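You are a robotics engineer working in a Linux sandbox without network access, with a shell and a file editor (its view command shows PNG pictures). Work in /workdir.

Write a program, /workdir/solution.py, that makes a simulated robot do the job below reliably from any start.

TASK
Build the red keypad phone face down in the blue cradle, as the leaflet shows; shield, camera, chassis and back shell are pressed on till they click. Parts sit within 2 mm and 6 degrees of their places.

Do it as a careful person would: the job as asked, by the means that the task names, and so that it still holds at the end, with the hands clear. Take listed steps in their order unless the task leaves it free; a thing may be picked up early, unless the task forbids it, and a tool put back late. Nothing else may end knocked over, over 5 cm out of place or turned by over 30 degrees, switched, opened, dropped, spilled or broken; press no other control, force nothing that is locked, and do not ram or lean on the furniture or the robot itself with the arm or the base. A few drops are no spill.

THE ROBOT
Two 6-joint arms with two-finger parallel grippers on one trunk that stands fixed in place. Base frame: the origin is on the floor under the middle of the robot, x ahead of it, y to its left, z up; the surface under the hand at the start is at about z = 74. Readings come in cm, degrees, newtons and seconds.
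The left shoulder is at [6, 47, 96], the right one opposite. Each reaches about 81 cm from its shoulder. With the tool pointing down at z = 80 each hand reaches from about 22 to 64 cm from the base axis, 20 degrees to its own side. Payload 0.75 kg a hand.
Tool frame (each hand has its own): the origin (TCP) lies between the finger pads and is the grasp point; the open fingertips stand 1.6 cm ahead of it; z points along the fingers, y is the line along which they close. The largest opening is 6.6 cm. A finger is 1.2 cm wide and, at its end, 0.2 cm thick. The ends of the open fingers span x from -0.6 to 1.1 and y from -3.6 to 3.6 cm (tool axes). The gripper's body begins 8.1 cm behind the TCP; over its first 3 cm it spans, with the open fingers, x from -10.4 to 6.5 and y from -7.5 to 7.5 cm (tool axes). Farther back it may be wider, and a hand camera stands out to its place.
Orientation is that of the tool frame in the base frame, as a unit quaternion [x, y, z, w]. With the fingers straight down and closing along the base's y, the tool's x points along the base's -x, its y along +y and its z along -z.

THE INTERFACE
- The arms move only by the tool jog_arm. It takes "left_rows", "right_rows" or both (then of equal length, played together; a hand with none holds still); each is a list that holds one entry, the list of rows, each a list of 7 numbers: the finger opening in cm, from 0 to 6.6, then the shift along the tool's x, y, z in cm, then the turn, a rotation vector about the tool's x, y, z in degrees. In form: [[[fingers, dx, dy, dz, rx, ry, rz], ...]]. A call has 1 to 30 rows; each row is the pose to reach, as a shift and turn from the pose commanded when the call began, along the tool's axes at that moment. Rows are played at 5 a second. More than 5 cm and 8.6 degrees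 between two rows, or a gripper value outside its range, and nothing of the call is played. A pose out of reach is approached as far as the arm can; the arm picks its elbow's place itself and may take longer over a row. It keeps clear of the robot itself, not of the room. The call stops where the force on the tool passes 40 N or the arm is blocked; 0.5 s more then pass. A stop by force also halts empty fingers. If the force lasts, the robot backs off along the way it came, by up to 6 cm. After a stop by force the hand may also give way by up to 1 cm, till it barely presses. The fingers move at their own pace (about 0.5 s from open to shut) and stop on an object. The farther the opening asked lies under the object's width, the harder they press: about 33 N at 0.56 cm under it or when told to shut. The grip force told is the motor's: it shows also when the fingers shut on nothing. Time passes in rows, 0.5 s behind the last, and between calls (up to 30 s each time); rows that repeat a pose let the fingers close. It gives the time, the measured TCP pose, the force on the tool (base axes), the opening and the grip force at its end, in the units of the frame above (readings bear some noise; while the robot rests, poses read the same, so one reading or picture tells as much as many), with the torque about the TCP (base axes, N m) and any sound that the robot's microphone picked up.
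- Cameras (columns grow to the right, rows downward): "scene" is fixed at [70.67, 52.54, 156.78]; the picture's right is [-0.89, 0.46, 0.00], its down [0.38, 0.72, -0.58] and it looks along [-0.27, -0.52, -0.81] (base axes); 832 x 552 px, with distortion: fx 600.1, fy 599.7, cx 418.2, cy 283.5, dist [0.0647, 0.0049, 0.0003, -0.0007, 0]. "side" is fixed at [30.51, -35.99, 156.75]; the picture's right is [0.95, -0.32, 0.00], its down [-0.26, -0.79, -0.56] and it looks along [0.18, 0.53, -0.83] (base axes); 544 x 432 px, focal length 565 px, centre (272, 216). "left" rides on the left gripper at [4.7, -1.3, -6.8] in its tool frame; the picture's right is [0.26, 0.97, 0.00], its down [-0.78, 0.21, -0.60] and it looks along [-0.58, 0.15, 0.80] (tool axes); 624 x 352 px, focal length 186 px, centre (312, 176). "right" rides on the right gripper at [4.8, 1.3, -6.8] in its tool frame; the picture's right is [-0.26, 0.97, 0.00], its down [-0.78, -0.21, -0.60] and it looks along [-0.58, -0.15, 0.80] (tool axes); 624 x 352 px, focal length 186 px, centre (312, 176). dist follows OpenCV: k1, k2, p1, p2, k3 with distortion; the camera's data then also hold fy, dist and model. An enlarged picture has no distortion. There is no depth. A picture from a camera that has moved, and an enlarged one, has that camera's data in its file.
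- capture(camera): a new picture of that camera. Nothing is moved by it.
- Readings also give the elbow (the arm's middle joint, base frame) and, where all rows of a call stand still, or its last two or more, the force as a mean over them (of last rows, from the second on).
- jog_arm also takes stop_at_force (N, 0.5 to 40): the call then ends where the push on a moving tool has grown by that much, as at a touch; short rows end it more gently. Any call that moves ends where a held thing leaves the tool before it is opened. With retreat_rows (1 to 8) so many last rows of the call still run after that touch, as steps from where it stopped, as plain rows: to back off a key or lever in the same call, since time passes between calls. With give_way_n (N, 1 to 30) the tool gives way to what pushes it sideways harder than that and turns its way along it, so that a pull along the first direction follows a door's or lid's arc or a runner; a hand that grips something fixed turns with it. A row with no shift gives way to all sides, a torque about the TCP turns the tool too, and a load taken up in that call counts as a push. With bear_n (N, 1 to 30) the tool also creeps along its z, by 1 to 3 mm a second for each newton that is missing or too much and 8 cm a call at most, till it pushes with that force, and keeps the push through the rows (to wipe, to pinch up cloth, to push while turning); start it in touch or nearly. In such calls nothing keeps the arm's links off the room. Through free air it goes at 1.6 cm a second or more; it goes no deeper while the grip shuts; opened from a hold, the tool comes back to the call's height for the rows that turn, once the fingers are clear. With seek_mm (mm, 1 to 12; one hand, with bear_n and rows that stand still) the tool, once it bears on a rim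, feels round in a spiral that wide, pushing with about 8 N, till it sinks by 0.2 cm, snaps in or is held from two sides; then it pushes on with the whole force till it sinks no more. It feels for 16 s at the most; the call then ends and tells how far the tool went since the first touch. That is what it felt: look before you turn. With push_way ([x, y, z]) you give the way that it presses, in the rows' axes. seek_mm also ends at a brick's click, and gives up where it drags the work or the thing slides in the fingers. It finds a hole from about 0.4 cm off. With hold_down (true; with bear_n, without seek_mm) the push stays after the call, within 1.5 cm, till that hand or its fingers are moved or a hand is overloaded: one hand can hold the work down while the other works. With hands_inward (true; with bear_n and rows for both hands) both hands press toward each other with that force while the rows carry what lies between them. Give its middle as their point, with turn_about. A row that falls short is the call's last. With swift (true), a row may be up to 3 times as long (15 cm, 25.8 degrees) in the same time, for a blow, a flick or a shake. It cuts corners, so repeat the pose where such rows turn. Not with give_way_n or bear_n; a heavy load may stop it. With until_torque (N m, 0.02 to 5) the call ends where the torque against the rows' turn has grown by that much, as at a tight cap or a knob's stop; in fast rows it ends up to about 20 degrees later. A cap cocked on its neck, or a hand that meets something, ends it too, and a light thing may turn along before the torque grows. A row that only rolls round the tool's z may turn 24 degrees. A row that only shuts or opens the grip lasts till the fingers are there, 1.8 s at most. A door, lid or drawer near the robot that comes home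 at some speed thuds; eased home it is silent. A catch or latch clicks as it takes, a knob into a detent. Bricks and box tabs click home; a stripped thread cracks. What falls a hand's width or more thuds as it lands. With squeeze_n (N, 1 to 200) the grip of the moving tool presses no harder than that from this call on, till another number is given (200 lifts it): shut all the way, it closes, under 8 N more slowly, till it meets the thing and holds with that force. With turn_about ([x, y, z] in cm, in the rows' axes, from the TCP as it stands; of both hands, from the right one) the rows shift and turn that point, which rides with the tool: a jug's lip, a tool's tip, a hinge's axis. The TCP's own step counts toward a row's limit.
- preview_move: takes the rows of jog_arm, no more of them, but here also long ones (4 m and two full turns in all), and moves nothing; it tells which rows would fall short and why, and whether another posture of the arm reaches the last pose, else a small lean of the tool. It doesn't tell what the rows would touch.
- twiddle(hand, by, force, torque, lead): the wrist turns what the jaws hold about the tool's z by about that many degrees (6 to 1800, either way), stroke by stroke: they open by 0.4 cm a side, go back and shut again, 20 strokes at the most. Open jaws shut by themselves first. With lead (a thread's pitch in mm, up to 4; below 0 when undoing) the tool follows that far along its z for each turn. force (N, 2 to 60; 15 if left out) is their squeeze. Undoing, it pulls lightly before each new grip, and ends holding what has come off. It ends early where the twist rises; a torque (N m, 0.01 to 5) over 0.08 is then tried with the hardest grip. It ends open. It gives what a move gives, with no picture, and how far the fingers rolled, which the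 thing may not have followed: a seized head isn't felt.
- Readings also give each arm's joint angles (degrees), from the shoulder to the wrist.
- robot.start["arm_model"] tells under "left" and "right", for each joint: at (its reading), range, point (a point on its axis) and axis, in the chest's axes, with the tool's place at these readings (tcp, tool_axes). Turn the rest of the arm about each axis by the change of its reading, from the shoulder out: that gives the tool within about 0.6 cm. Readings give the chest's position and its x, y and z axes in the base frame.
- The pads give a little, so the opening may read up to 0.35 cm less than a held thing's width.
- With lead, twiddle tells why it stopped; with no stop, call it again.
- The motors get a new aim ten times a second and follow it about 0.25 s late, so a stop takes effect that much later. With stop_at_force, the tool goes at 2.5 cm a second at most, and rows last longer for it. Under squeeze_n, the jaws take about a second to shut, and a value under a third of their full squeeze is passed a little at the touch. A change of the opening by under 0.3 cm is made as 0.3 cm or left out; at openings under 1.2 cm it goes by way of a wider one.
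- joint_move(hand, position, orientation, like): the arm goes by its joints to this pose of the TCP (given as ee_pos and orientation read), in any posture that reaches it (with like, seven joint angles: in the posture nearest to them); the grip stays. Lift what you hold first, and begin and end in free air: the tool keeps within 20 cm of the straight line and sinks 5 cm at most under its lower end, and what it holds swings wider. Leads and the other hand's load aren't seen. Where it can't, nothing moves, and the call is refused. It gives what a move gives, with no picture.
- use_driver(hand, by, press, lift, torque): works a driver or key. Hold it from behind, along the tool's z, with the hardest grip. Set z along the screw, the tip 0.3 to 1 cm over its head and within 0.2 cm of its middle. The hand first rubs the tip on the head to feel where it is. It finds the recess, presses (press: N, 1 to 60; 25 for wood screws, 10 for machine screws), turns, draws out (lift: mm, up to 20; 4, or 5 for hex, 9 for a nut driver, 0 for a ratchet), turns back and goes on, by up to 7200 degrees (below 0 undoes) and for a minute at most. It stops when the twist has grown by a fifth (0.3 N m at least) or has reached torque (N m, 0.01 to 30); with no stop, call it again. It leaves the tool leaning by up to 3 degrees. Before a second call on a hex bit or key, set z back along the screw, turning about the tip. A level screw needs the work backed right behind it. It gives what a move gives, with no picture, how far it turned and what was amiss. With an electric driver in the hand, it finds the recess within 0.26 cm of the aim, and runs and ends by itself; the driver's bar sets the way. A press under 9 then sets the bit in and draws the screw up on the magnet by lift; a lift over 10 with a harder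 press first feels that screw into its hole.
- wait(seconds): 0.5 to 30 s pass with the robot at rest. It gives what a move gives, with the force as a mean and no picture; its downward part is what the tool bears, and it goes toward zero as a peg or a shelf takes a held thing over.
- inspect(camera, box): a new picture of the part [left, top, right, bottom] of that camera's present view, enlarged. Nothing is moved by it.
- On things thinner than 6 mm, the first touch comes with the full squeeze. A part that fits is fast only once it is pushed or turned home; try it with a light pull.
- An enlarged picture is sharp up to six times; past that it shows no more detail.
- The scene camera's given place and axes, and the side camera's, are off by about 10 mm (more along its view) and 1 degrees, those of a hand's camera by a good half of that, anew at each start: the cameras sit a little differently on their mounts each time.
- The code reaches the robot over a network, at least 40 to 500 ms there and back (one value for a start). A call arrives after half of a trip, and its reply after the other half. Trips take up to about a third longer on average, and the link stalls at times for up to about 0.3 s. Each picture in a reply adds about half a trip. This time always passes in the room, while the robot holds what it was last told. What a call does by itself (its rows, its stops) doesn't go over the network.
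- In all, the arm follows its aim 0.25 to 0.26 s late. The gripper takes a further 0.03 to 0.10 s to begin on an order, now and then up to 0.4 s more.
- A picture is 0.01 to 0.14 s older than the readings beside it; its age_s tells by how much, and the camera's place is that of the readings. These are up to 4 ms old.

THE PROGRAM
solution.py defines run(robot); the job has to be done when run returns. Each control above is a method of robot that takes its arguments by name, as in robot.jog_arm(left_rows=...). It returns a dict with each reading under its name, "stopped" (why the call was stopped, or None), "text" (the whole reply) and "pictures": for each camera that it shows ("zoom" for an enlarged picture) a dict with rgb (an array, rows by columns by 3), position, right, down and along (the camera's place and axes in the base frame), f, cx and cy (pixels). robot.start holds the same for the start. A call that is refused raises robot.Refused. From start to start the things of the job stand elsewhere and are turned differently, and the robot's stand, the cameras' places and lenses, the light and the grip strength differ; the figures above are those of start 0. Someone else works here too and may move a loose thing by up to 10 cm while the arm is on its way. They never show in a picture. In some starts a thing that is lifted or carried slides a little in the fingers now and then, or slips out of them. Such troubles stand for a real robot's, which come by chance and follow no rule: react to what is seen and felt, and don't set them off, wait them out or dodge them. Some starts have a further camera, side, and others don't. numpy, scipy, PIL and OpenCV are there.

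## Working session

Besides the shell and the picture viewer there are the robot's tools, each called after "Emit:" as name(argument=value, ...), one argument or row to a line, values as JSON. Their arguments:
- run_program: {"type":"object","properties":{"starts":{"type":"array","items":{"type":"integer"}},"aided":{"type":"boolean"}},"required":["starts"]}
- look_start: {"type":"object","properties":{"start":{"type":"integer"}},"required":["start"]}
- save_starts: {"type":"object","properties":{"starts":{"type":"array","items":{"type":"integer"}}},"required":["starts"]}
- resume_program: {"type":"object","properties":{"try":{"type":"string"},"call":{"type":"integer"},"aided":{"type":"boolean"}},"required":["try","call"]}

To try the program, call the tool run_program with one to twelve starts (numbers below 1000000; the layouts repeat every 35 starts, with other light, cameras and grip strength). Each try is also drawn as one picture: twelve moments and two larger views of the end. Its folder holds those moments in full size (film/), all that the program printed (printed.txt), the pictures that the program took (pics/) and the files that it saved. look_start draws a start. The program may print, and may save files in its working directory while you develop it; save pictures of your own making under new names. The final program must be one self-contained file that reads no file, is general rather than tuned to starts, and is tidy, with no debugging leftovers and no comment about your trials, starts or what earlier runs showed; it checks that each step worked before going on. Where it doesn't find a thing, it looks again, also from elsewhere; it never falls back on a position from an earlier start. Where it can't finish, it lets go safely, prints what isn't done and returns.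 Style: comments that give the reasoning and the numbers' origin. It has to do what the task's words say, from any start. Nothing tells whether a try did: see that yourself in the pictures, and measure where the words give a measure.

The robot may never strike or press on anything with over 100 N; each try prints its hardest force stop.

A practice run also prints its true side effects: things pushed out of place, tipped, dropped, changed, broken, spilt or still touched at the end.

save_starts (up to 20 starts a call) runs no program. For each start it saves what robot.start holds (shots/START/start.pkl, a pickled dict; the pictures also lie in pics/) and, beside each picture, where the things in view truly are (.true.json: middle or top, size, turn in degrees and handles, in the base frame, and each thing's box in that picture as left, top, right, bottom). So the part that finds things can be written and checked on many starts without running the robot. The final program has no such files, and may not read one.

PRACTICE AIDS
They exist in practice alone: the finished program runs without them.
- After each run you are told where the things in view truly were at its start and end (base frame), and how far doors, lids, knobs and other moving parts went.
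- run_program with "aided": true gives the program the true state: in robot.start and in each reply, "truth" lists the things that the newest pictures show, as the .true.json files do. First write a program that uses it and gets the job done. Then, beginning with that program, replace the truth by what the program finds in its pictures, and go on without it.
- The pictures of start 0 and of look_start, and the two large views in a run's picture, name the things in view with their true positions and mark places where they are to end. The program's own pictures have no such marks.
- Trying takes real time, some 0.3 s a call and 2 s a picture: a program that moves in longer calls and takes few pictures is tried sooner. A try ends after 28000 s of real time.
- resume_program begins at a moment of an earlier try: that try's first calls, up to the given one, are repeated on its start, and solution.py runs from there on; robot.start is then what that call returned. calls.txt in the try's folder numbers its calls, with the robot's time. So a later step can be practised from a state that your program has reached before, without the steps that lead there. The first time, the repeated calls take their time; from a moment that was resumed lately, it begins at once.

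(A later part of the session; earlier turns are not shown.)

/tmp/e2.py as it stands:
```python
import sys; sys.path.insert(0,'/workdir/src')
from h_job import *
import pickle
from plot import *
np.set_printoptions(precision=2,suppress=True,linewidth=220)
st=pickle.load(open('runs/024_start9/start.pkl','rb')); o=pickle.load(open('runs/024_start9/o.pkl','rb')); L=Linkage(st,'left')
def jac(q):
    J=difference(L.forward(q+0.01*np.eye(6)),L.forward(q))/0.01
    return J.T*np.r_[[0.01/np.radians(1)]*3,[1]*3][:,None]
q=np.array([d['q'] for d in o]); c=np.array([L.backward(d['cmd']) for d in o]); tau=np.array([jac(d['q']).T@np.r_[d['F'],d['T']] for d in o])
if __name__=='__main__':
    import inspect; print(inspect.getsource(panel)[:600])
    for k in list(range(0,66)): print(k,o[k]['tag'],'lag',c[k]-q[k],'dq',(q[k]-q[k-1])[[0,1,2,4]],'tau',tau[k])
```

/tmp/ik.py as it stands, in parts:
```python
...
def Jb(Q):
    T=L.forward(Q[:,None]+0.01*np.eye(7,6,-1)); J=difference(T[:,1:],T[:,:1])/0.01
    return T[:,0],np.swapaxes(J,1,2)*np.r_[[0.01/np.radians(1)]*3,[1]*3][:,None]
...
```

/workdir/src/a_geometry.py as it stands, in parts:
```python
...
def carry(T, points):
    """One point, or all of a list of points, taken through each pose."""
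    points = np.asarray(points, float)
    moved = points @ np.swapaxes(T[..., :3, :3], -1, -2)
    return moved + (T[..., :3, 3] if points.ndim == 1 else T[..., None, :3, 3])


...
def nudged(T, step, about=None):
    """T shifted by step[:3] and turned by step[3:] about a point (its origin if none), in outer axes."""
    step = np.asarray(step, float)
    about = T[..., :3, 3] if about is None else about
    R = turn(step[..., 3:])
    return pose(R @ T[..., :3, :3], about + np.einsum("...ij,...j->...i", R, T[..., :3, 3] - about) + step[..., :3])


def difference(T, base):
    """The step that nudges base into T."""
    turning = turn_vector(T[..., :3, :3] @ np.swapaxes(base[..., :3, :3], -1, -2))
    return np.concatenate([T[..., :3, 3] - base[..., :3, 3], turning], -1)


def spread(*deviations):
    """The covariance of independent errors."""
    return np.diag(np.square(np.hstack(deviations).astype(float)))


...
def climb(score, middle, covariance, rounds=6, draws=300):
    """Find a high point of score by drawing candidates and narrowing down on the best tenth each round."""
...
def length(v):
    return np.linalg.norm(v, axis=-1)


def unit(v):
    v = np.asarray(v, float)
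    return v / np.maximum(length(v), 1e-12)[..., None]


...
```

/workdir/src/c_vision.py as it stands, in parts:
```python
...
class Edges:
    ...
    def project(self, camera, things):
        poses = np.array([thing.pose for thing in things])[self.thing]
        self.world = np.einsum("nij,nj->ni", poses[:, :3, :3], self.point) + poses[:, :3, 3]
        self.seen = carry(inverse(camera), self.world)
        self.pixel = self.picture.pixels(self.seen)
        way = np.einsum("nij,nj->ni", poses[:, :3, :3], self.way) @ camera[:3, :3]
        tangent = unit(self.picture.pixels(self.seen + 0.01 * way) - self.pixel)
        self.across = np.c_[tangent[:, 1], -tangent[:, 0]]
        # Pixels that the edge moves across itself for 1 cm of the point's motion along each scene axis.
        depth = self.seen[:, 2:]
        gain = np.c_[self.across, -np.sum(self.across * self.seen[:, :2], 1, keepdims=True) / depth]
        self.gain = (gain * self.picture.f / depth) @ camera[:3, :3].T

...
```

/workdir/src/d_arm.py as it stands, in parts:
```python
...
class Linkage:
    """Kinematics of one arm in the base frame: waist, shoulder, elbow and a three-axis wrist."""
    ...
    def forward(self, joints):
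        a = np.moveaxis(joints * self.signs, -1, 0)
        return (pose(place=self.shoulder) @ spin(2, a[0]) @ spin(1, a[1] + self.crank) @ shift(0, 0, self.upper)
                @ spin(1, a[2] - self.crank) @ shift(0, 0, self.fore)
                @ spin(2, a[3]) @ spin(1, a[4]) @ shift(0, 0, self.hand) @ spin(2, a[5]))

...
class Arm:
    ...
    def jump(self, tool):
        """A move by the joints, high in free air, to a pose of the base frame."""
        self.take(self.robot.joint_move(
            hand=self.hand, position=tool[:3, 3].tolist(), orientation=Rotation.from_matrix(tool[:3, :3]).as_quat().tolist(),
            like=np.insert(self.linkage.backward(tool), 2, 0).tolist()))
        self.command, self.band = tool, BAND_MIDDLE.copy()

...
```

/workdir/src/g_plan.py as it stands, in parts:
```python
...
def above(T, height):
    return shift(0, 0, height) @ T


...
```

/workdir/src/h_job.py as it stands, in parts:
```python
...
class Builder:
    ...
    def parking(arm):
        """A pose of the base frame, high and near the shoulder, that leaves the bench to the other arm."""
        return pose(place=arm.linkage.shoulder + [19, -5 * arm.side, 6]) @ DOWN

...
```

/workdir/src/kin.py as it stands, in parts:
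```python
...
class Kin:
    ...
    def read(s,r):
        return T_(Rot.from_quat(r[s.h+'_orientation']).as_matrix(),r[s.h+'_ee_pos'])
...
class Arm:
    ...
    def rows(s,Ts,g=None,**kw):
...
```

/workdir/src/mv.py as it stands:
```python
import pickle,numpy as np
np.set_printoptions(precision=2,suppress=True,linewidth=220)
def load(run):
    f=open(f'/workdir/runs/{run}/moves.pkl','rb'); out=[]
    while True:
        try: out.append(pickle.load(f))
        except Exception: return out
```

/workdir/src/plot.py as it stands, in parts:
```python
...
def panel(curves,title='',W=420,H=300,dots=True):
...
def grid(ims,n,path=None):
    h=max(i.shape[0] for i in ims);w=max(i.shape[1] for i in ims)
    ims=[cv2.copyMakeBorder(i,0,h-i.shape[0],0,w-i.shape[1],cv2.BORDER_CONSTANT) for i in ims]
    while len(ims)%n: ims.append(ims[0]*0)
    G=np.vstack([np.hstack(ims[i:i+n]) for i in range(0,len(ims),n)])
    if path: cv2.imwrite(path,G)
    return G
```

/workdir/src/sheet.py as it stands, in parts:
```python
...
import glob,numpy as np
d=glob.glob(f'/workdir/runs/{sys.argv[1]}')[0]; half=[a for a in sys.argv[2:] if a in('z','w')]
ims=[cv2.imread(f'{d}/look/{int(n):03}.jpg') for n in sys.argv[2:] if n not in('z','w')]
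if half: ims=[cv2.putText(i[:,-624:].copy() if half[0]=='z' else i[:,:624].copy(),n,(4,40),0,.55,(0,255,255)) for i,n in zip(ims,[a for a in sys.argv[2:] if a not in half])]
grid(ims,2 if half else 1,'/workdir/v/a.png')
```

```bash
cd /workdir && cat > /tmp/ik3.py <<'E'
exec(open('/tmp/ik.py').read().split("if __name__=='__main__':\n  for")[0])
qa=ja+(q-ja).mean(0); dq=np.diff(qa,axis=0); lag=(c-qa)[1:]
# residual along the edges vs features
for sg in(1,-1):
    k=np.flatnonzero(dq[:,2]*sg>0.35)
    print('sign',sg)
    for i in k[np.argsort(lag[k,2])]: print(i+1,o[i+1]['tag'],'lag',lag[i,[0,1,2,4]],'sum',lag[i,[1,2,4]].sum().round(2),'dq',dq[i,[1,2,4]],'dc',(c[i+1]-c[i])[[1,2,4]],'err',difference(o[i+1]['cmd'],L.forward(qa[i+1]))[:3])
E
python3 /tmp/ik3.py | cut -c1-150 | awk 'NR<=34 || NR%2==0'
```

```text
sign 1
138 rnd3 lag [-0.06 -1.23 -1.32 -0.02] sum -2.56 dq [ 0.   0.5 -0.3] dc [ 0.66 -0.06 -0.6 ] err [ 0.66 -0.54  2.18]
129 rnd3 lag [ 0.04 -0.73 -1.18  0.12] sum -1.8 dq [ 0.   1.6 -1.2] dc [-0.45  1.91 -1.34] err [ 0.43 -0.44  1.54]
78 rnd1 lag [-0.16 -1.52 -0.95  0.02] sum -2.45 dq [ 0.   1.8 -1. ] dc [-0.64  1.52 -0.82] err [ 0.65 -0.39  2.27]
135 rnd3 lag [ 0.08 -1.65 -0.75 -0.13] sum -2.53 dq [ 0.   1.1 -0.4] dc [-0.12  0.58 -0.43] err [ 0.48 -0.6   2.31]
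106 rnd3 lag [ 0.18 -2.46 -0.71 -0.19] sum -3.36 dq [ 0.   0.6 -0.1] dc [ 0.06  0.23 -0.23] err [ 0.6  -0.83  3.19]
115 rnd3 lag [ 0.02 -2.62 -0.68  0.1 ] sum -3.2 dq [-0.1  0.6 -0.1] dc [-0.43  0.12  0.3 ] err [ 0.63 -0.65  3.31]
77 rnd1 lag [-0.19 -0.88 -0.67 -0.16] sum -1.72 dq [ 0.   0.6 -0.1] dc [-0.48  0.63 -0.22] err [ 0.51 -0.21  1.41]
93 rnd1 lag [-0.18 -0.95 -0.59 -0.19] sum -1.73 dq [ 0.   0.8 -0.6] dc [ 0.13  0.1  -0.19] err [ 0.52 -0.23  1.44]
102 rnd3 lag [-0.27 -1.31 -0.5  -0.34] sum -2.15 dq [ 0.1  1.5 -0.8] dc [-1.26  2.65 -1.41] err [ 0.66 -0.21  1.81]
63 rnd1 lag [-0.07 -1.92 -0.44 -0.28] sum -2.64 dq [ 0.   0.4 -0.1] dc [-0.16  0.21 -0.05] err [ 0.58 -0.43  2.43]
58 down lag [-0.04 -0.79 -0.4  -0.19] sum -1.38 dq [ 0.1  0.4 -0.4] dc [ 0.04  0.04 -0.07] err [ 0.32 -0.25  1.15]
113 rnd3 lag [ 0.12 -1.93 -0.36 -0.36] sum -2.65 dq [ 0.   1.6 -0.8] dc [-0.22  1.66 -1.32] err [ 0.47 -0.62  2.41]
120 rnd3 lag [ 0.04 -2.81 -0.33 -0.03] sum -3.18 dq [-0.7  0.5  0. ] dc [-0.56  0.23  0.32] err [ 0.58 -0.59  3.32]
85 rnd1 lag [-0.24 -2.22 -0.26 -0.25] sum -2.72 dq [ 0.1  1.1 -0.4] dc [-0.57  0.62 -0.03] err [ 0.71 -0.29  2.65]
62 rnd1 lag [-0.08 -1.76 -0.26 -0.33] sum -2.35 dq [ 0.   1.4 -0.5] dc [-0.82  1.4  -0.52] err [ 0.51 -0.36  2.15]
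103 rnd3 lag [-0.1  -2.15 -0.13 -0.36] sum -2.64 dq [ 0.   1.3 -0.7] dc [-0.84  1.67 -0.72] err [ 0.59 -0.41  2.52]
15 in lag [ 0.11 -2.28 -0.12 -0.37] sum -2.77 dq [ 0.   0.8 -0.3] dc [-0.1   0.19 -0.09] err [ 0.43 -0.54  2.64]
119 rnd3 lag [-0.   -2.95 -0.06 -0.36] sum -3.37 dq [-0.1  0.6 -0.3] dc [-0.62  1.55 -0.84] err [ 0.65 -0.59  3.35]
132 rnd3 lag [ 0.03 -0.75 -0.01 -0.41] sum -1.17 dq [ 0.   0.4 -0.4] dc [-0.49  1.56 -0.98] err [ 0.22 -0.23  0.91]
126 rnd3 lag [ 0.09 -1.64  0.08 -0.56] sum -2.13 dq [ 0.1  1.1 -0.2] dc [-1.54  2.87 -1.24] err [ 0.33 -0.44  1.85]
133 rnd3 lag [ 0.08 -1.26  0.12 -0.5 ] sum -1.64 dq [ 0.1  0.6 -0.2] dc [-0.41  0.73 -0.29] err [ 0.27 -0.33  1.4 ]
11 in lag [ 0.1  -1.88  0.2  -0.52] sum -2.2 dq [ 0.   0.5 -0.2] dc [-0.1   0.2  -0.09] err [ 0.31 -0.4   2.03]
84 rnd1 lag [-0.3  -1.55  0.22 -0.62] sum -1.95 dq [ 0.   0.5 -0.2] dc [-0.35  0.44 -0.13] err [ 0.55 -0.08  1.65]
82 rnd1 lag [ 0.   -1.31  0.25 -0.73] sum -1.79 dq [ 0.   0.5 -0.2] dc [-0.61  1.3  -0.62] err [ 0.32 -0.31  1.39]
83 rnd1 lag [-0.14 -1.2   0.29 -0.69] sum -1.6 dq [ 0.   0.5 -0.7] dc [ 0.12  0.53 -0.66] err [ 0.38 -0.15  1.23]
10 in lag [ 0.09 -1.77  0.5  -0.63] sum -1.9 dq [ 0.   0.6 -0.2] dc [-0.1   0.2  -0.09] err [ 0.22 -0.33  1.74]
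sign -1
71 rnd1 lag [-0.2  -0.01 -2.11  0.56] sum -1.57 dq [ 0.  -1.5  0.6] dc [ 1.56 -2.74  1.04] err [ 0.62 -0.32  1.25]
72 rnd1 lag [-0.22  0.03 -1.77  0.43] sum -1.31 dq [ 0.2 -1.2  0.6] dc [ 0.25 -0.87  0.47] err [ 0.55 -0.22  1.01]
125 rnd3 lag [ 0.17 -0.01 -1.69  0.49] sum -1.22 dq [ 0.5 -2.4  1.2] dc [ 1.37 -2.81  1.42] err [ 0.26 -0.52  1.01]
88 rnd1 lag [-0.01 -0.4  -1.68  0.35] sum -1.73 dq [ 0.  -0.9  0.3] dc [ 0.88 -1.17  0.33] err [ 0.49 -0.47  1.44]
101 rnd3 lag [ 0.06  0.05 -1.64  0.27] sum -1.33 dq [ 0.7 -0.7  0. ] dc [ 1.38 -1.3  -0.08] err [ 0.36 -0.46  0.93]
130 rnd3 lag [-0.08 -0.01 -1.54  0.37] sum -1.18 dq [ 0.2 -1.3  0.4] dc [ 0.92 -1.65  0.65] err [ 0.41 -0.28  0.93]
128 rnd3 lag [-0.03 -0.27 -1.5   0.26] sum -1.51 dq [ 0.  -2.   0.9] dc [ 1.09 -2.04  0.85] err [ 0.42 -0.37  1.2 ]
80 rnd1 lag [-0.   -0.55 -1.44  0.2 ] sum -1.78 dq [ 0.  -0.5  0.2] dc [ 0.38 -0.49  0.14] err [ 0.44 -0.47  1.47]
94 rnd1 lag [-0.1  -0.91 -1.35  0.39] sum -1.87 dq [ 0.  -0.4  0.5] dc [ 0.04 -1.16  1.08] err [ 0.55 -0.37  1.81]
122 rnd3 lag [-0.34 -0.68 -1.29  0.19] sum -1.78 dq [ 0.  -1.7  0.2] dc [ 1.23 -1.8   0.4 ] err [ 0.67 -0.17  1.52]
108 rnd3 lag [-0.04 -1.27 -1.1   0.1 ] sum -2.27 dq [ 0.  -1.1  0.6] dc [ 0.42 -1.2   0.66] err [ 0.54 -0.49  2.07]
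34 out lag [-0.02 -1.06 -0.7  -0.07] sum -1.83 dq [ 0.  -0.6  0.3] dc [ 0.1  -0.2   0.09] err [ 0.37 -0.37  1.61]
98 rnd1 lag [-0.06 -0.74 -0.65  0.04] sum -1.36 dq [ 0.1 -0.5  0.5] dc [-0.43  0.06  0.37] err [ 0.33 -0.25  1.23]
40 out lag [-0.04 -0.63 -0.54 -0.11] sum -1.27 dq [ 0.2 -0.5  0.2] dc [ 0.11 -0.21  0.1 ] err [ 0.27 -0.25  1.04]
28 out lag [ 0.1  -1.68 -0.4  -0.21] sum -2.29 dq [ 0.  -0.8  0.3] dc [ 0.1  -0.2   0.09] err [ 0.35 -0.5   2.13]
```

```bash
cd /workdir && cat > /tmp/ik4.py <<'E'
exec(open('/tmp/ik.py').read().split("if __name__=='__main__':\n  for")[0])
qa=0.8*(ja+(q-ja).mean(0))+0.2*q; K=len(o)
Cs=np.array([d['cmd'] for d in o]); U=np.r_[[.01]*3,[np.radians(1)]*3]
# linearised per call: error vector as function of joint deviation from the exact solution
J0=Jb(c)[1]
def solve(D,J,tp,tr,G,first,iters=12):
    # D: deviation (N,6) deg ; G: (N,6,6) iteration matrix
    act=np.ones(len(D),bool)
    for it in range(iters):
        e=np.radians(D)@J.T; act&=(length(e[:,:3])>tp)|(length(e[:,3:])>tr)|(first&(it==0))
        if not act.any(): break
        D=np.where(act[:,None],np.einsum('nij,nj->ni',G,D),D)
    return D
def run(P,seed,first,sub):
    tp,tr,lam,w,g=P[:,0]*1e-3,P[:,1]*1e-2,10**P[:,2],10**P[:,3],np.clip(P[:,4],.2,1); N=len(P)
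    mid=BAND_MIDDLE+np.c_[np.zeros(N),P[:,5:7],np.zeros(N),P[:,7],np.zeros(N)]; half=BAND_HALF*np.abs(np.c_[np.ones(N),P[:,8:10],np.ones(N),P[:,10],np.ones(N)])
    W=np.c_[np.ones((N,3)),np.repeat(w[:,None],3,1)]; Q=np.tile(c[0],(N,1)); err=[]
    for k in range(1,K):
        J=J0[k]
        if k%10==1:
            Jw=J*W[:,:,None]; H=np.swapaxes(Jw,1,2)@Jw; G=np.eye(6)-g[:,None,None]*np.linalg.solve(H+lam[:,None,None]*np.eye(6),H)
        n=len(o[k]['rows'])*sub; x=np.tile(qa[k-1],(N,1))
        for f in list(np.arange(1,n+1)/n)+[1]*(3 if seed=='meas' else 0):
            cc=c[k-1]+f*(c[k]-c[k-1])
            Q=cc+solve((x if seed=='meas' else Q)-cc,J,tp,tr,G,first)
            free=Q-mid-x; x=x+free-np.clip(free,-half,half)
        x=x+np.clip(Q-mid-x,-half,half)*(1-np.exp(-1/CREEP_TIME)); err.append(x-qa[k])
    return np.array(err)[1:]
if __name__=='__main__':
  for seed in('prev','meas'):
    for first in(False,True):
      for sub in(1,2):
        f=lambda P:-np.sqrt(np.mean(run(np.c_[np.abs(P[:,:2]),P[:,2:]],seed,first,sub)[...,[1,2,4]]**2,0)).sum(1)
        b,v=climb(f,np.array([1.2,1,-2.3,-.2,.9,0,-.2,0,1,.7,1]),spread(.6,.5,.7,.3,.2,.2,.3,.1,.2,.3,.3),9,300)
        print(seed,first,sub,b,np.sqrt(np.mean(run(np.c_[np.abs(b[None,:2]),b[None,2:]],seed,first,sub)**2,0))[0,[1,2,4]].round(3).tolist(),flush=True)
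E
time python3 /tmp/ik4.py
```

```text
prev False 1 [ 0.74  0.64 -3.29 -0.33  1.02 -0.1  -0.43 -0.03  1.28  1.32  1.16] [0.047, 0.28, 0.136]
prev False 2 [ 0.61  0.86 -2.99 -0.46  1.11 -0.07 -0.46 -0.04  1.22  1.36  1.11] [0.049, 0.273, 0.133]
prev True 1 [ 0.21  1.18 -2.89 -0.37  0.82 -0.11 -0.42 -0.04  1.26  1.43  1.24] [0.048, 0.293, 0.142]
prev True 2 [ 0.36  1.65 -3.38 -0.36  0.33 -0.1  -0.43 -0.03  1.22  1.38  1.18] [0.048, 0.286, 0.141]
meas False 1 [ 1.02  1.38 -2.19 -0.    0.95 -0.07 -0.41 -0.05  1.09  0.89  0.74] [0.048, 0.294, 0.135]
meas False 2 [ 0.74  0.63 -2.03  0.25  0.87 -0.06 -0.41 -0.03  1.11  0.95  0.85] [0.05, 0.293, 0.135]
meas True 1 [ 0.65  0.28 -2.12  0.25  0.87 -0.09 -0.41 -0.04  1.17  1.02  0.9 ] [0.05, 0.294, 0.136]
meas True 2 [ 0.74  1.25 -2.52 -0.28  1.11 -0.1  -0.42 -0.08  1.09  1.04  0.88] [0.05, 0.294, 0.137]
real	0m16.341s
user	0m16.412s
sys	0m0.116s
```

```bash
cd /workdir && cat > solution.py <<'E'
import sys; sys.path.insert(0,'/workdir/src')
from h_job import *
import pickle
def run(robot):
    out=[]; b=Arm(robot,'right'); b.jump(Builder.parking(b)); hand='left'
    a=Arm(robot,hand); R=np.random.default_rng(1)
    def rec(tag,rows):
        r=a.reply; out.append(dict(tag=tag,rows=rows,cmd=a.command,q=a.joints,F=r[hand+'_ft_force'],T=r[hand+'_torque'],t=r['t'],ja=r[hand+'_joint angles'],Fm=r.get(hand+'_mean force')))
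    def go(tag,step,n=1,hold=0):
        C=nudged(a.command,np.outer(np.r_[np.arange(1,n+1)/n,np.ones(hold)],step)); a.jog(C); rec(tag,C)
    T=above(a.linkage.forward(np.array([44.56,62.14,44.92,-21.81,56.05,-131.62])),7); a.jump(T); rec('jump',T[None])
    rad=np.r_[unit((T[:3,3]-a.linkage.shoulder)*[1,1,0]),0,0,0]
    for tag,n,hold in(('one',1,0),('hold',1,5),('six',6,0)):
        for k in range(6): go(tag,-rad*.5,n,hold); go(tag,rad*.5,n,hold)
    for k in range(8): go('still',rad*0)
    for k in range(10): go('step',-rad*.25)
    for k in range(10): go('stepo',rad*.25)
    pickle.dump(out,open('o.pkl','wb')); pickle.dump(dict(robot.start),open('start.pkl','wb'))
E
cat > /tmp/e5.py <<'E'
exec(open('/tmp/e2.py').read().replace('024_start9','025_start9').split("if __name__")[0])
ja=np.array([d['ja'] for d in o])[:,MOVING]
for tag in('one','hold','six','still','step','stepo'):
    k=[i for i,d in enumerate(o) if d['tag']==tag]
    for j in(1,2,4): print(tag,j,(c-ja)[k,j].round(1))
E
```

```text
(no output)
```

Emit:
run_program(
  starts=[9],
)

```text
start 9: the program ran to its end; ended at 89 s after 66 calls; force stops 0; side effects: none; picture: runs/025_start9/film.png
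truly, at the start (base frame, cm): front housing middle [58.0, 17.0, 75.6], turned -90.0 degrees; display module middle [45.5, 33.8, 75.3], turned -90.0 degrees; rubber keypad middle [45.5, 17.0, 75.4], turned -90.0 degrees; earpiece capsule middle [48.9, 25.8, 74.6], turned -100.0 degrees; blue microphone middle [48.7, -12.1, 74.6], turned -87.0 degrees; green main board middle [58.0, -3.0, 75.3], turned -90.0 degrees; brass buzzer motor middle [44.3, -2.7, 74.6], turned -93.0 degrees; round loudspeaker middle [61.4, 33.2, 74.7], turned -120.0 degrees; white torch lamp middle [44.8, 25.7, 74.7], turned -81.0 degrees; yellow battery middle [45.1, -17.3, 75.4], turned -81.0 degrees; processor shield middle [49.0, -7.9, 74.6], turned -91.0 degrees; camera module middle [50.9, -18.2, 74.9], turned -124.0 degrees; grey chassis middle [58.0, 26.0, 75.7], turned -90.0 degrees; red back shell middle [58.0, -12.0, 75.5], turned -90.0 degrees; stage clip middle [45.3, -31.0, 75.8], turned -90.0 degrees; microscope column middle [62.0, -29.8, 83.3], turned -90.0 degrees
truly, at the end (base frame, cm): front housing middle [58.0, 17.0, 75.6], turned -90.0 degrees; display module middle [45.5, 33.8, 75.3], turned -90.0 degrees; rubber keypad middle [45.5, 17.0, 75.4], turned -90.0 degrees; earpiece capsule middle [48.9, 25.8, 74.6], turned -100.0 degrees; blue microphone middle [48.7, -12.1, 74.6], turned -87.0 degrees; green main board middle [58.0, -3.0, 75.3], turned -90.0 degrees; brass buzzer motor middle [44.3, -2.7, 74.6], turned -93.0 degrees; round loudspeaker middle [61.4, 33.2, 74.7], turned -120.0 degrees; white torch lamp middle [44.8, 25.7, 74.7], turned -81.0 degrees; yellow battery middle [45.1, -17.3, 75.4], turned -81.0 degrees; processor shield middle [49.0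, -7.9, 74.6], turned -91.0 degrees; camera module middle [50.9, -18.2, 74.9], turned -124.0 degrees; grey chassis middle [58.0, 26.0, 75.7], turned -90.0 degrees; red back shell middle [58.0, -12.0, 75.5], turned -90.0 degrees; keypad phone leaflet middle [77.4, 13.8, 87.3], turned -88.0 degrees; stage clip middle [45.3, -36.5, 75.8], turned -90.0 degrees
```

```bash
cd /workdir && python3 /tmp/e5.py
```

```text
one 1 [-2.2 -0.4 -2.2 -0.4 -2.3 -0.4 -2.3 -0.4 -2.3 -0.4 -2.3 -0.4]
one 2 [ 0.1 -1.2  0.4 -1.1  0.1 -1.2  0.  -1.   0.1 -1.4 -0.6 -1.3]
one 4 [-0.2  0.5 -0.4  0.5 -0.1  0.6 -0.1  0.4 -0.2  0.6  0.1  0.6]
hold 1 [-2.2 -0.4 -2.2 -0.4 -2.2 -0.3 -2.1 -0.3 -2.1 -0.3 -2.1 -0.3]
hold 2 [-0.6 -1.3 -1.1 -1.8 -0.8 -1.3 -0.5 -1.3 -0.8 -1.6 -0.7 -1.8]
hold 4 [0.2 0.6 0.3 0.8 0.1 0.6 0.1 0.6 0.2 0.8 0.3 0.9]
six 1 [-2.1 -0.4 -2.3 -0.4 -2.3 -0.4 -2.2 -0.4 -2.2 -0.4 -2.2 -0.4]
six 2 [-0.1 -0.9  0.1 -1.2 -0.2 -1.7 -0.2 -1.   0.1 -1.5 -0.6 -1.3]
six 4 [-0.1  0.5 -0.2  0.5  0.   0.8  0.   0.5 -0.2  0.7  0.1  0.6]
still 1 [-0.4 -0.4 -0.4 -0.4 -0.5 -0.5 -0.5 -0.5]
still 2 [-1.2 -1.2 -1.1 -1.1 -1.1 -1.  -1.  -1. ]
still 4 [0.6 0.6 0.6 0.6 0.6 0.5 0.5 0.5]
step 1 [-1.4 -2.3 -3.  -2.7 -2.9 -2.9 -3.1 -3.  -3.2 -3.3]
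step 2 [-0.3 -0.6 -0.3 -0.6 -0.6 -0.4 -0.1  0.   0.2  0.4]
step 4 [ 0.1  0.1  0.1  0.2  0.3  0.2 -0.  -0.1 -0.1 -0.1]
stepo 1 [-2.7 -2.  -1.3 -0.6 -0.2 -0.2 -0.3 -0.2 -0.2 -0. ]
stepo 2 [-0.3 -0.8 -0.6 -1.  -1.3 -1.2 -1.3 -1.6 -1.5 -1.8]
stepo 4 [0.2 0.4 0.3 0.5 0.6 0.5 0.7 0.8 0.6 0.8]
```

```bash
cd /workdir
cat > src/raw.py <<'E'
# raw.py RUN N.. : plain enlargements (last picture of each look) -> v/a.png
import sys,cv2,pickle,glob; sys.path.insert(0,'/workdir/src')
from plot import grid
import numpy as np
d=glob.glob(f'/workdir/runs/{sys.argv[1]}')[0]; ims=[]
for n in sys.argv[2:]:
    w=n.endswith('w'); n=n.rstrip('w')
    f=glob.glob(f'{d}/look/{int(n):03}*.pkl')[0]; im=cv2.imdecode(pickle.load(open(f,'rb'))['pics'][0 if w else -1]['png'],1)[...,::-1]
    ims.append(cv2.putText((255*(im/255.)**0.65).astype(np.uint8).copy(),n,(4,16),0,.55,(0,255,255)))
grid(ims,2,'/workdir/v/a.png')
E
python3 src/raw.py 022_start9 89 90 97 104
```

```text
(no output)
```

View /workdir/v/a.png

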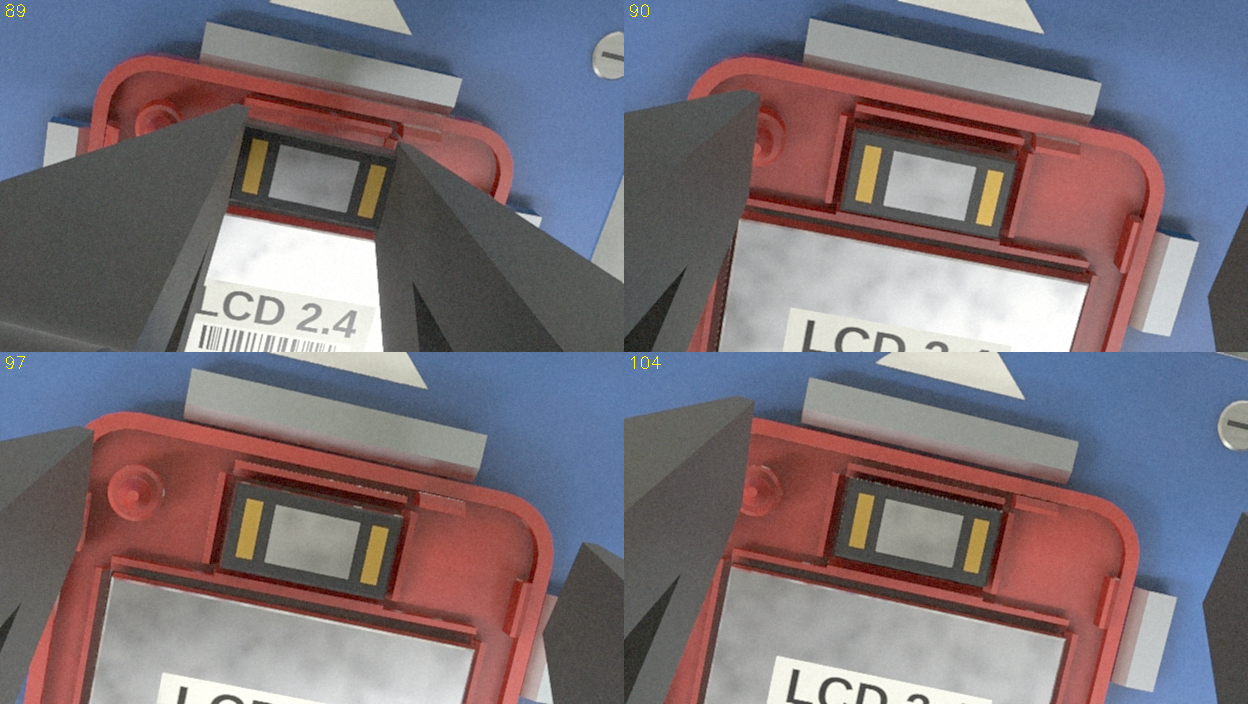

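```bash
cd /workdir && cat > /tmp/band.py <<'E'
import sys; sys.path.insert(0,'/workdir/src')
from h_job import *
from mv import load
import pickle
np.set_printoptions(precision=2,suppress=True,linewidth=220)
runs=sys.argv[1:]
for hand in('left','right'):
  for run in runs:
    st=pickle.load(open(f'runs/{run}/start.pkl','rb')); L=Linkage(st,hand); D=[]
    for m in load(run):
        if m['hand']!=hand or not m['ok'] or m['opt'] or abs(m['F'][2])>4: continue
        q=m['after']; lag=m['cmds'][-1]-q
        way=m['cmds'][-1]-m['cmds'][-3] if m['why']=='follow' and len(m['cmds'])>4 else (q-m['before'])*(m['why']=='edge')
        D.append((q,lag,way))
    if len(D)<10: continue
    q,lag,way=map(np.array,zip(*D))
    up=np.sin(np.radians(q[:,1]+L.crank)); fo=np.sin(np.radians(q[:,1]+q[:,2]))
    for j in range(6):
        s=f'{run} {hand[0]} j{j} '
        for sg in(1,-1):
            k=way[:,j]*sg>0.3
            if k.sum()>4:
                x=(up+fo)[k] if j<2 else fo[k]+.7; c=np.polyfit(x-1.6,lag[k,j],1); s+=f' | {sg:+} n{k.sum()} mean {lag[k,j].mean():.2f} sd {lag[k,j].std():.2f} fit {c} res {(np.polyval(c,x-1.6)-lag[k,j]).std():.2f}'
        print(s)
E
python3 /tmp/band.py 022_start0 022_start9
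```

```text
022_start0 l j0  | +1 n8 mean 0.16 sd 0.07 fit [-0.13  0.16] res 0.06 | -1 n10 mean -0.12 sd 0.09 fit [-0.12 -0.15] res 0.08
022_start0 l j1  | +1 n38 mean -0.32 sd 0.14 fit [-0.36 -0.31] res 0.11 | -1 n18 mean -2.33 sd 0.66 fit [-1.69 -2.61] res 0.46
022_start0 l j2  | +1 n24 mean 0.19 sd 0.19 fit [-0.06  0.19] res 0.19 | -1 n31 mean -0.64 sd 0.27 fit [ 0.06 -0.64] res 0.27
022_start0 l j3  | +1 n8 mean 0.07 sd 0.19 fit [-1.01 -0.07] res 0.14
022_start0 l j4  | +1 n32 mean 0.19 sd 0.21 fit [-0.84  0.16] res 0.19 | -1 n43 mean -0.23 sd 0.17 fit [-0.3  -0.25] res 0.17
022_start0 l j5  | +1 n11 mean 0.27 sd 0.21 fit [-0.17  0.27] res 0.21 | -1 n17 mean -0.12 sd 0.27 fit [1.23 0.  ] res 0.24
022_start9 l j0  | +1 n13 mean 0.17 sd 0.12 fit [0.3  0.11] res 0.11 | -1 n14 mean -0.11 sd 0.13 fit [-0.07 -0.12] res 0.13
022_start9 l j1  | +1 n78 mean -0.04 sd 0.54 fit [-0.57  0.02] res 0.52 | -1 n30 mean -2.22 sd 0.75 fit [-1.87 -2.33] res 0.49
022_start9 l j2  | +1 n60 mean -0.10 sd 0.46 fit [-1.44 -0.12] res 0.42 | -1 n73 mean -0.79 sd 0.44 fit [-0.96 -0.8 ] res 0.42
022_start9 l j3  | +1 n15 mean 0.06 sd 0.16 fit [-0.07  0.05] res 0.15 | -1 n31 mean -0.11 sd 0.18 fit [-0.42 -0.15] res 0.17
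022_start9 l j4  | +1 n75 mean 0.30 sd 0.33 fit [0.1 0.3] res 0.33 | -1 n82 mean -0.13 sd 0.31 fit [ 0.24 -0.12] res 0.31
022_start9 l j5  | +1 n51 mean 0.13 sd 0.30 fit [-0.01  0.13] res 0.30 | -1 n32 mean -0.18 sd 0.24 fit [ 0.03 -0.17] res 0.24
022_start0 r j0  | +1 n7 mean 0.10 sd 0.05 fit [0.18 0.08] res 0.05 | -1 n5 mean -0.21 sd 0.06 fit [-0.01 -0.21] res 0.06
022_start0 r j1  | +1 n11 mean -0.42 sd 0.17 fit [-0.96 -0.25] res 0.15 | -1 n6 mean -2.25 sd 0.76 fit [-1.54 -2.69] res 0.08
022_start0 r j2  | +1 n10 mean 0.06 sd 0.18 fit [-0.36  0.06] res 0.18 | -1 n11 mean -0.65 sd 0.32 fit [-0.96 -0.65] res 0.31
022_start0 r j3  | +1 n5 mean 0.11 sd 0.14 fit [0.5  0.12] res 0.14
022_start0 r j4  | +1 n11 mean 0.08 sd 0.23 fit [1.16 0.08] res 0.22 | -1 n11 mean -0.23 sd 0.23 fit [-1.62 -0.22] res 0.23
022_start0 r j5  | +1 n8 mean 0.28 sd 0.19 fit [0.02 0.28] res 0.19
022_start9 r j0  | -1 n5 mean -0.27 sd 0.12 fit [-0.   -0.27] res 0.12
022_start9 r j1  | +1 n10 mean -0.15 sd 0.23 fit [ 0.98 -0.27] res 0.19 | -1 n7 mean -2.19 sd 0.83 fit [-1.57 -2.42] res 0.57
022_start9 r j2  | +1 n9 mean -0.33 sd 0.44 fit [-3.85 -0.34] res 0.33 | -1 n10 mean -1.26 sd 0.59 fit [-4.69 -1.21] res 0.54
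022_start9 r j3 
022_start9 r j4  | +1 n7 mean 0.43 sd 0.45 fit [5.05 0.24] res 0.38 | -1 n10 mean 0.07 sd 0.25 fit [3.37 0.08] res 0.18
022_start9 r j5  | +1 n5 mean -0.10 sd 0.39 fit [ 3.3  -0.03] res 0.26
```

```bash
cd /workdir && cat > /tmp/band2.py <<'E'
import sys; sys.path.insert(0,'/workdir/src')
from h_job import *
from mv import load
from plot import *
import pickle
rows=[]
for run in sys.argv[1:]:
    st=pickle.load(open(f'runs/{run}/start.pkl','rb')); L=Linkage(st,'left'); D=[]
    for m in load(run):
        if m['hand']!='left' or not m['ok'] or m['opt'] or abs(m['F'][2])>4: continue
        q=m['after']; lag=m['cmds'][-1]-q
        way=m['cmds'][-1]-m['cmds'][-3] if m['why']=='follow' and len(m['cmds'])>4 else (q-m['before'])*(m['why']=='edge')
        D.append((q,lag,way,m['call']))
    q,lag,way,n=map(np.array,zip(*D))
    rows.append(np.vstack([panel([(n[way[:,j]*sg>.3],lag[way[:,j]*sg>.3,j]) for sg in(1,-1)],f'{run} j{j}',W=640,H=230) for j in(1,2,4)]))
cv2.imwrite('v/a.png',np.hstack(rows))
E
python3 /tmp/band2.py 022_start0 022_start9
```

```text
(no output)
```

View /workdir/v/a.png

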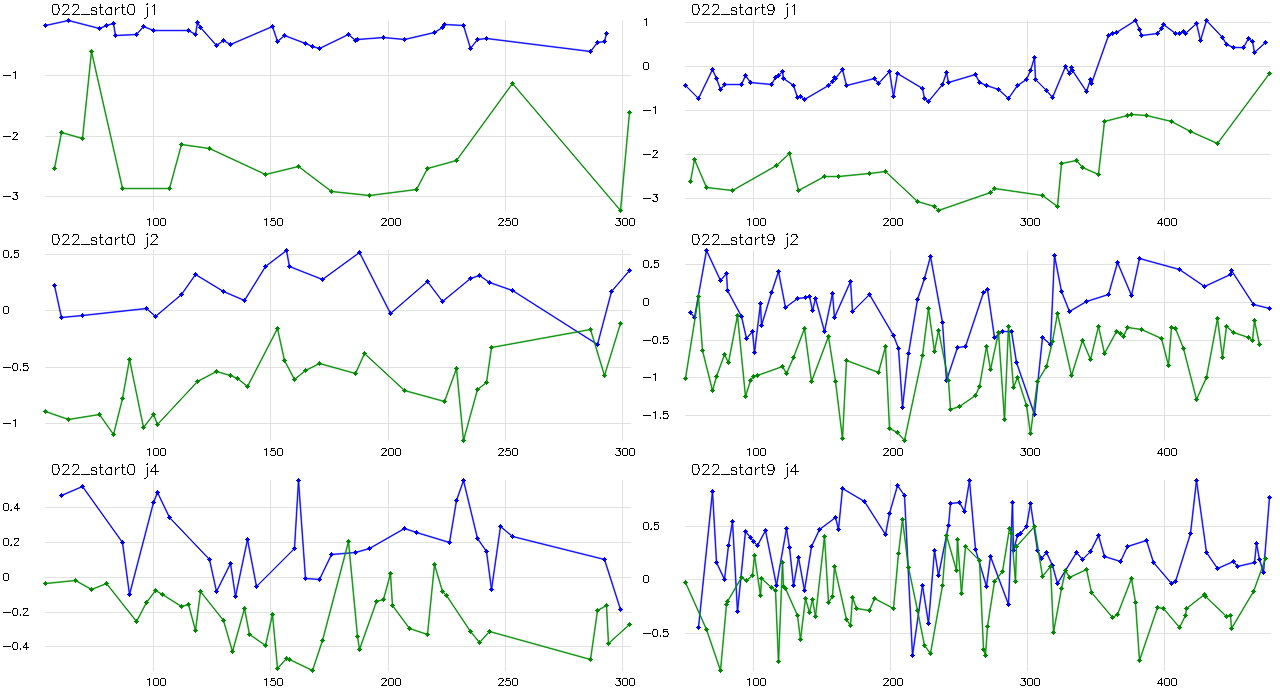

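```bash
cd /workdir && cat > /tmp/band3.py <<'E'
import sys; sys.path.insert(0,'/workdir/src')
from h_job import *
from mv import load
import pickle
np.set_printoptions(precision=3,suppress=True,linewidth=220)
seqs=[]
for run in sys.argv[1:]:
    st=pickle.load(open(f'runs/{run}/start.pkl','rb'))
    for hand in('left','right'):
        L=Linkage(st,hand); S=[]
        for m in load(run):
            if m['hand']!=hand: continue
            if not m['ok'] or 'bear_n' in m['opt']: break
            if m['why'] not in('edge','follow') or m['F'][2]>3.5: continue
            q=m['after']; T=L.forward(q+0.01*np.eye(7,6,-1)); P=carry(T,TIP); m['J']=(P[1:]-P[0])/0.01
            m['x']=np.sin(np.radians(q[1]+L.crank))+np.sin(np.radians(q[1]+q[2]))-1.6; m['b']=1/np.sin(np.radians(min(q[2]-L.crank,90)))-1
            m['moved']=q-m['before'] if m['why']=='edge' else m['cmds'][-1]-m['cmds'][max(len(m['cmds'])-3,0)]
            S.append(m)
        seqs.append(S)
def ev(P):
    E=[];B=[]
    for S in seqs:
        off=np.zeros((len(P),6))
        for m in S:
            mid=P[:,:6]+np.outer(P[:,12]*m['x'],np.eye(6)[1])+np.outer(P[:,14]*m['b'],[0,.5,-1,0,.45,0]); half=np.abs(P[:,6:12]+np.outer(P[:,13]*m['x'],np.eye(6)[1]))
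            c=m['cmds'][-1]
            if m['why']=='edge':
                free=c-mid-off-m['before']; mv=free-np.clip(free,-half,half)*np.exp(-.8/CREEP_TIME); E.append((m['before']+mv-m['after'])@m['J']); B.append(m['b'])
            lag=c-m['after']; off=off*P[:,16:17].clip(0,1)+P[:,15:16]*(np.abs(m['moved'])>.15)*(lag-np.sign(m['moved'])*half*np.exp(-.5/CREEP_TIME)-mid-off)
    return np.array(E),np.array(B)
f=lambda P:-np.mean(length(ev(P)[0]*[1,1,.6]),0)
P0=np.r_[BAND_MIDDLE,BAND_HALF,0,0,0,.6,1]
def show(n,p):
    E,B=ev(p[None]); E=E[:,0]; print(n,p.round(2).tolist(),len(E),'near',np.sqrt((E[B<.3]**2).mean(0)),'far',np.sqrt((E[B>=.3]**2).mean(0)),(B>=.3).sum())
show('old',P0)
P1=P0.copy(); P1[12:]=-1,.65,.8,.25,1; show('guess',P1)
b,v=climb(f,P1,spread(np.full(12,.07),.3,.3,.3,.1,.05),25,400); show('fit',b)
b[15]=0; show('nogain',b)
E
python3 /tmp/band3.py 022_start0 022_start9 017_start0 018_start0
```

```text
old [0.0, -1.38, -0.3, -0.05, -0.03, 0.0, 0.19, 1.13, 0.5, 0.13, 0.28, 0.22, 0.0, 0.0, 0.0, 0.6, 1.0] 313 near [0.075 0.067 0.092] far [0.103 0.099 0.292] 128
guess [0.0, -1.38, -0.3, -0.05, -0.03, 0.0, 0.19, 1.13, 0.5, 0.13, 0.28, 0.22, -1.0, 0.65, 0.8, 0.25, 1.0] 313 near [0.079 0.06  0.095] far [0.081 0.084 0.207] 128
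fit [-0.05, -1.36, -0.24, 0.05, -0.06, 0.13, 0.22, 1.12, 0.45, 0.11, 0.19, 0.27, -0.77, 0.3, 0.2, 0.15, 0.96] 313 near [0.056 0.053 0.074] far [0.074 0.077 0.171] 128
nogain [-0.05, -1.36, -0.24, 0.05, -0.06, 0.13, 0.22, 1.12, 0.45, 0.11, 0.19, 0.27, -0.77, 0.3, 0.2, 0.0, 0.96] 313 near [0.063 0.069 0.093] far [0.087 0.085 0.2  ] 128
```

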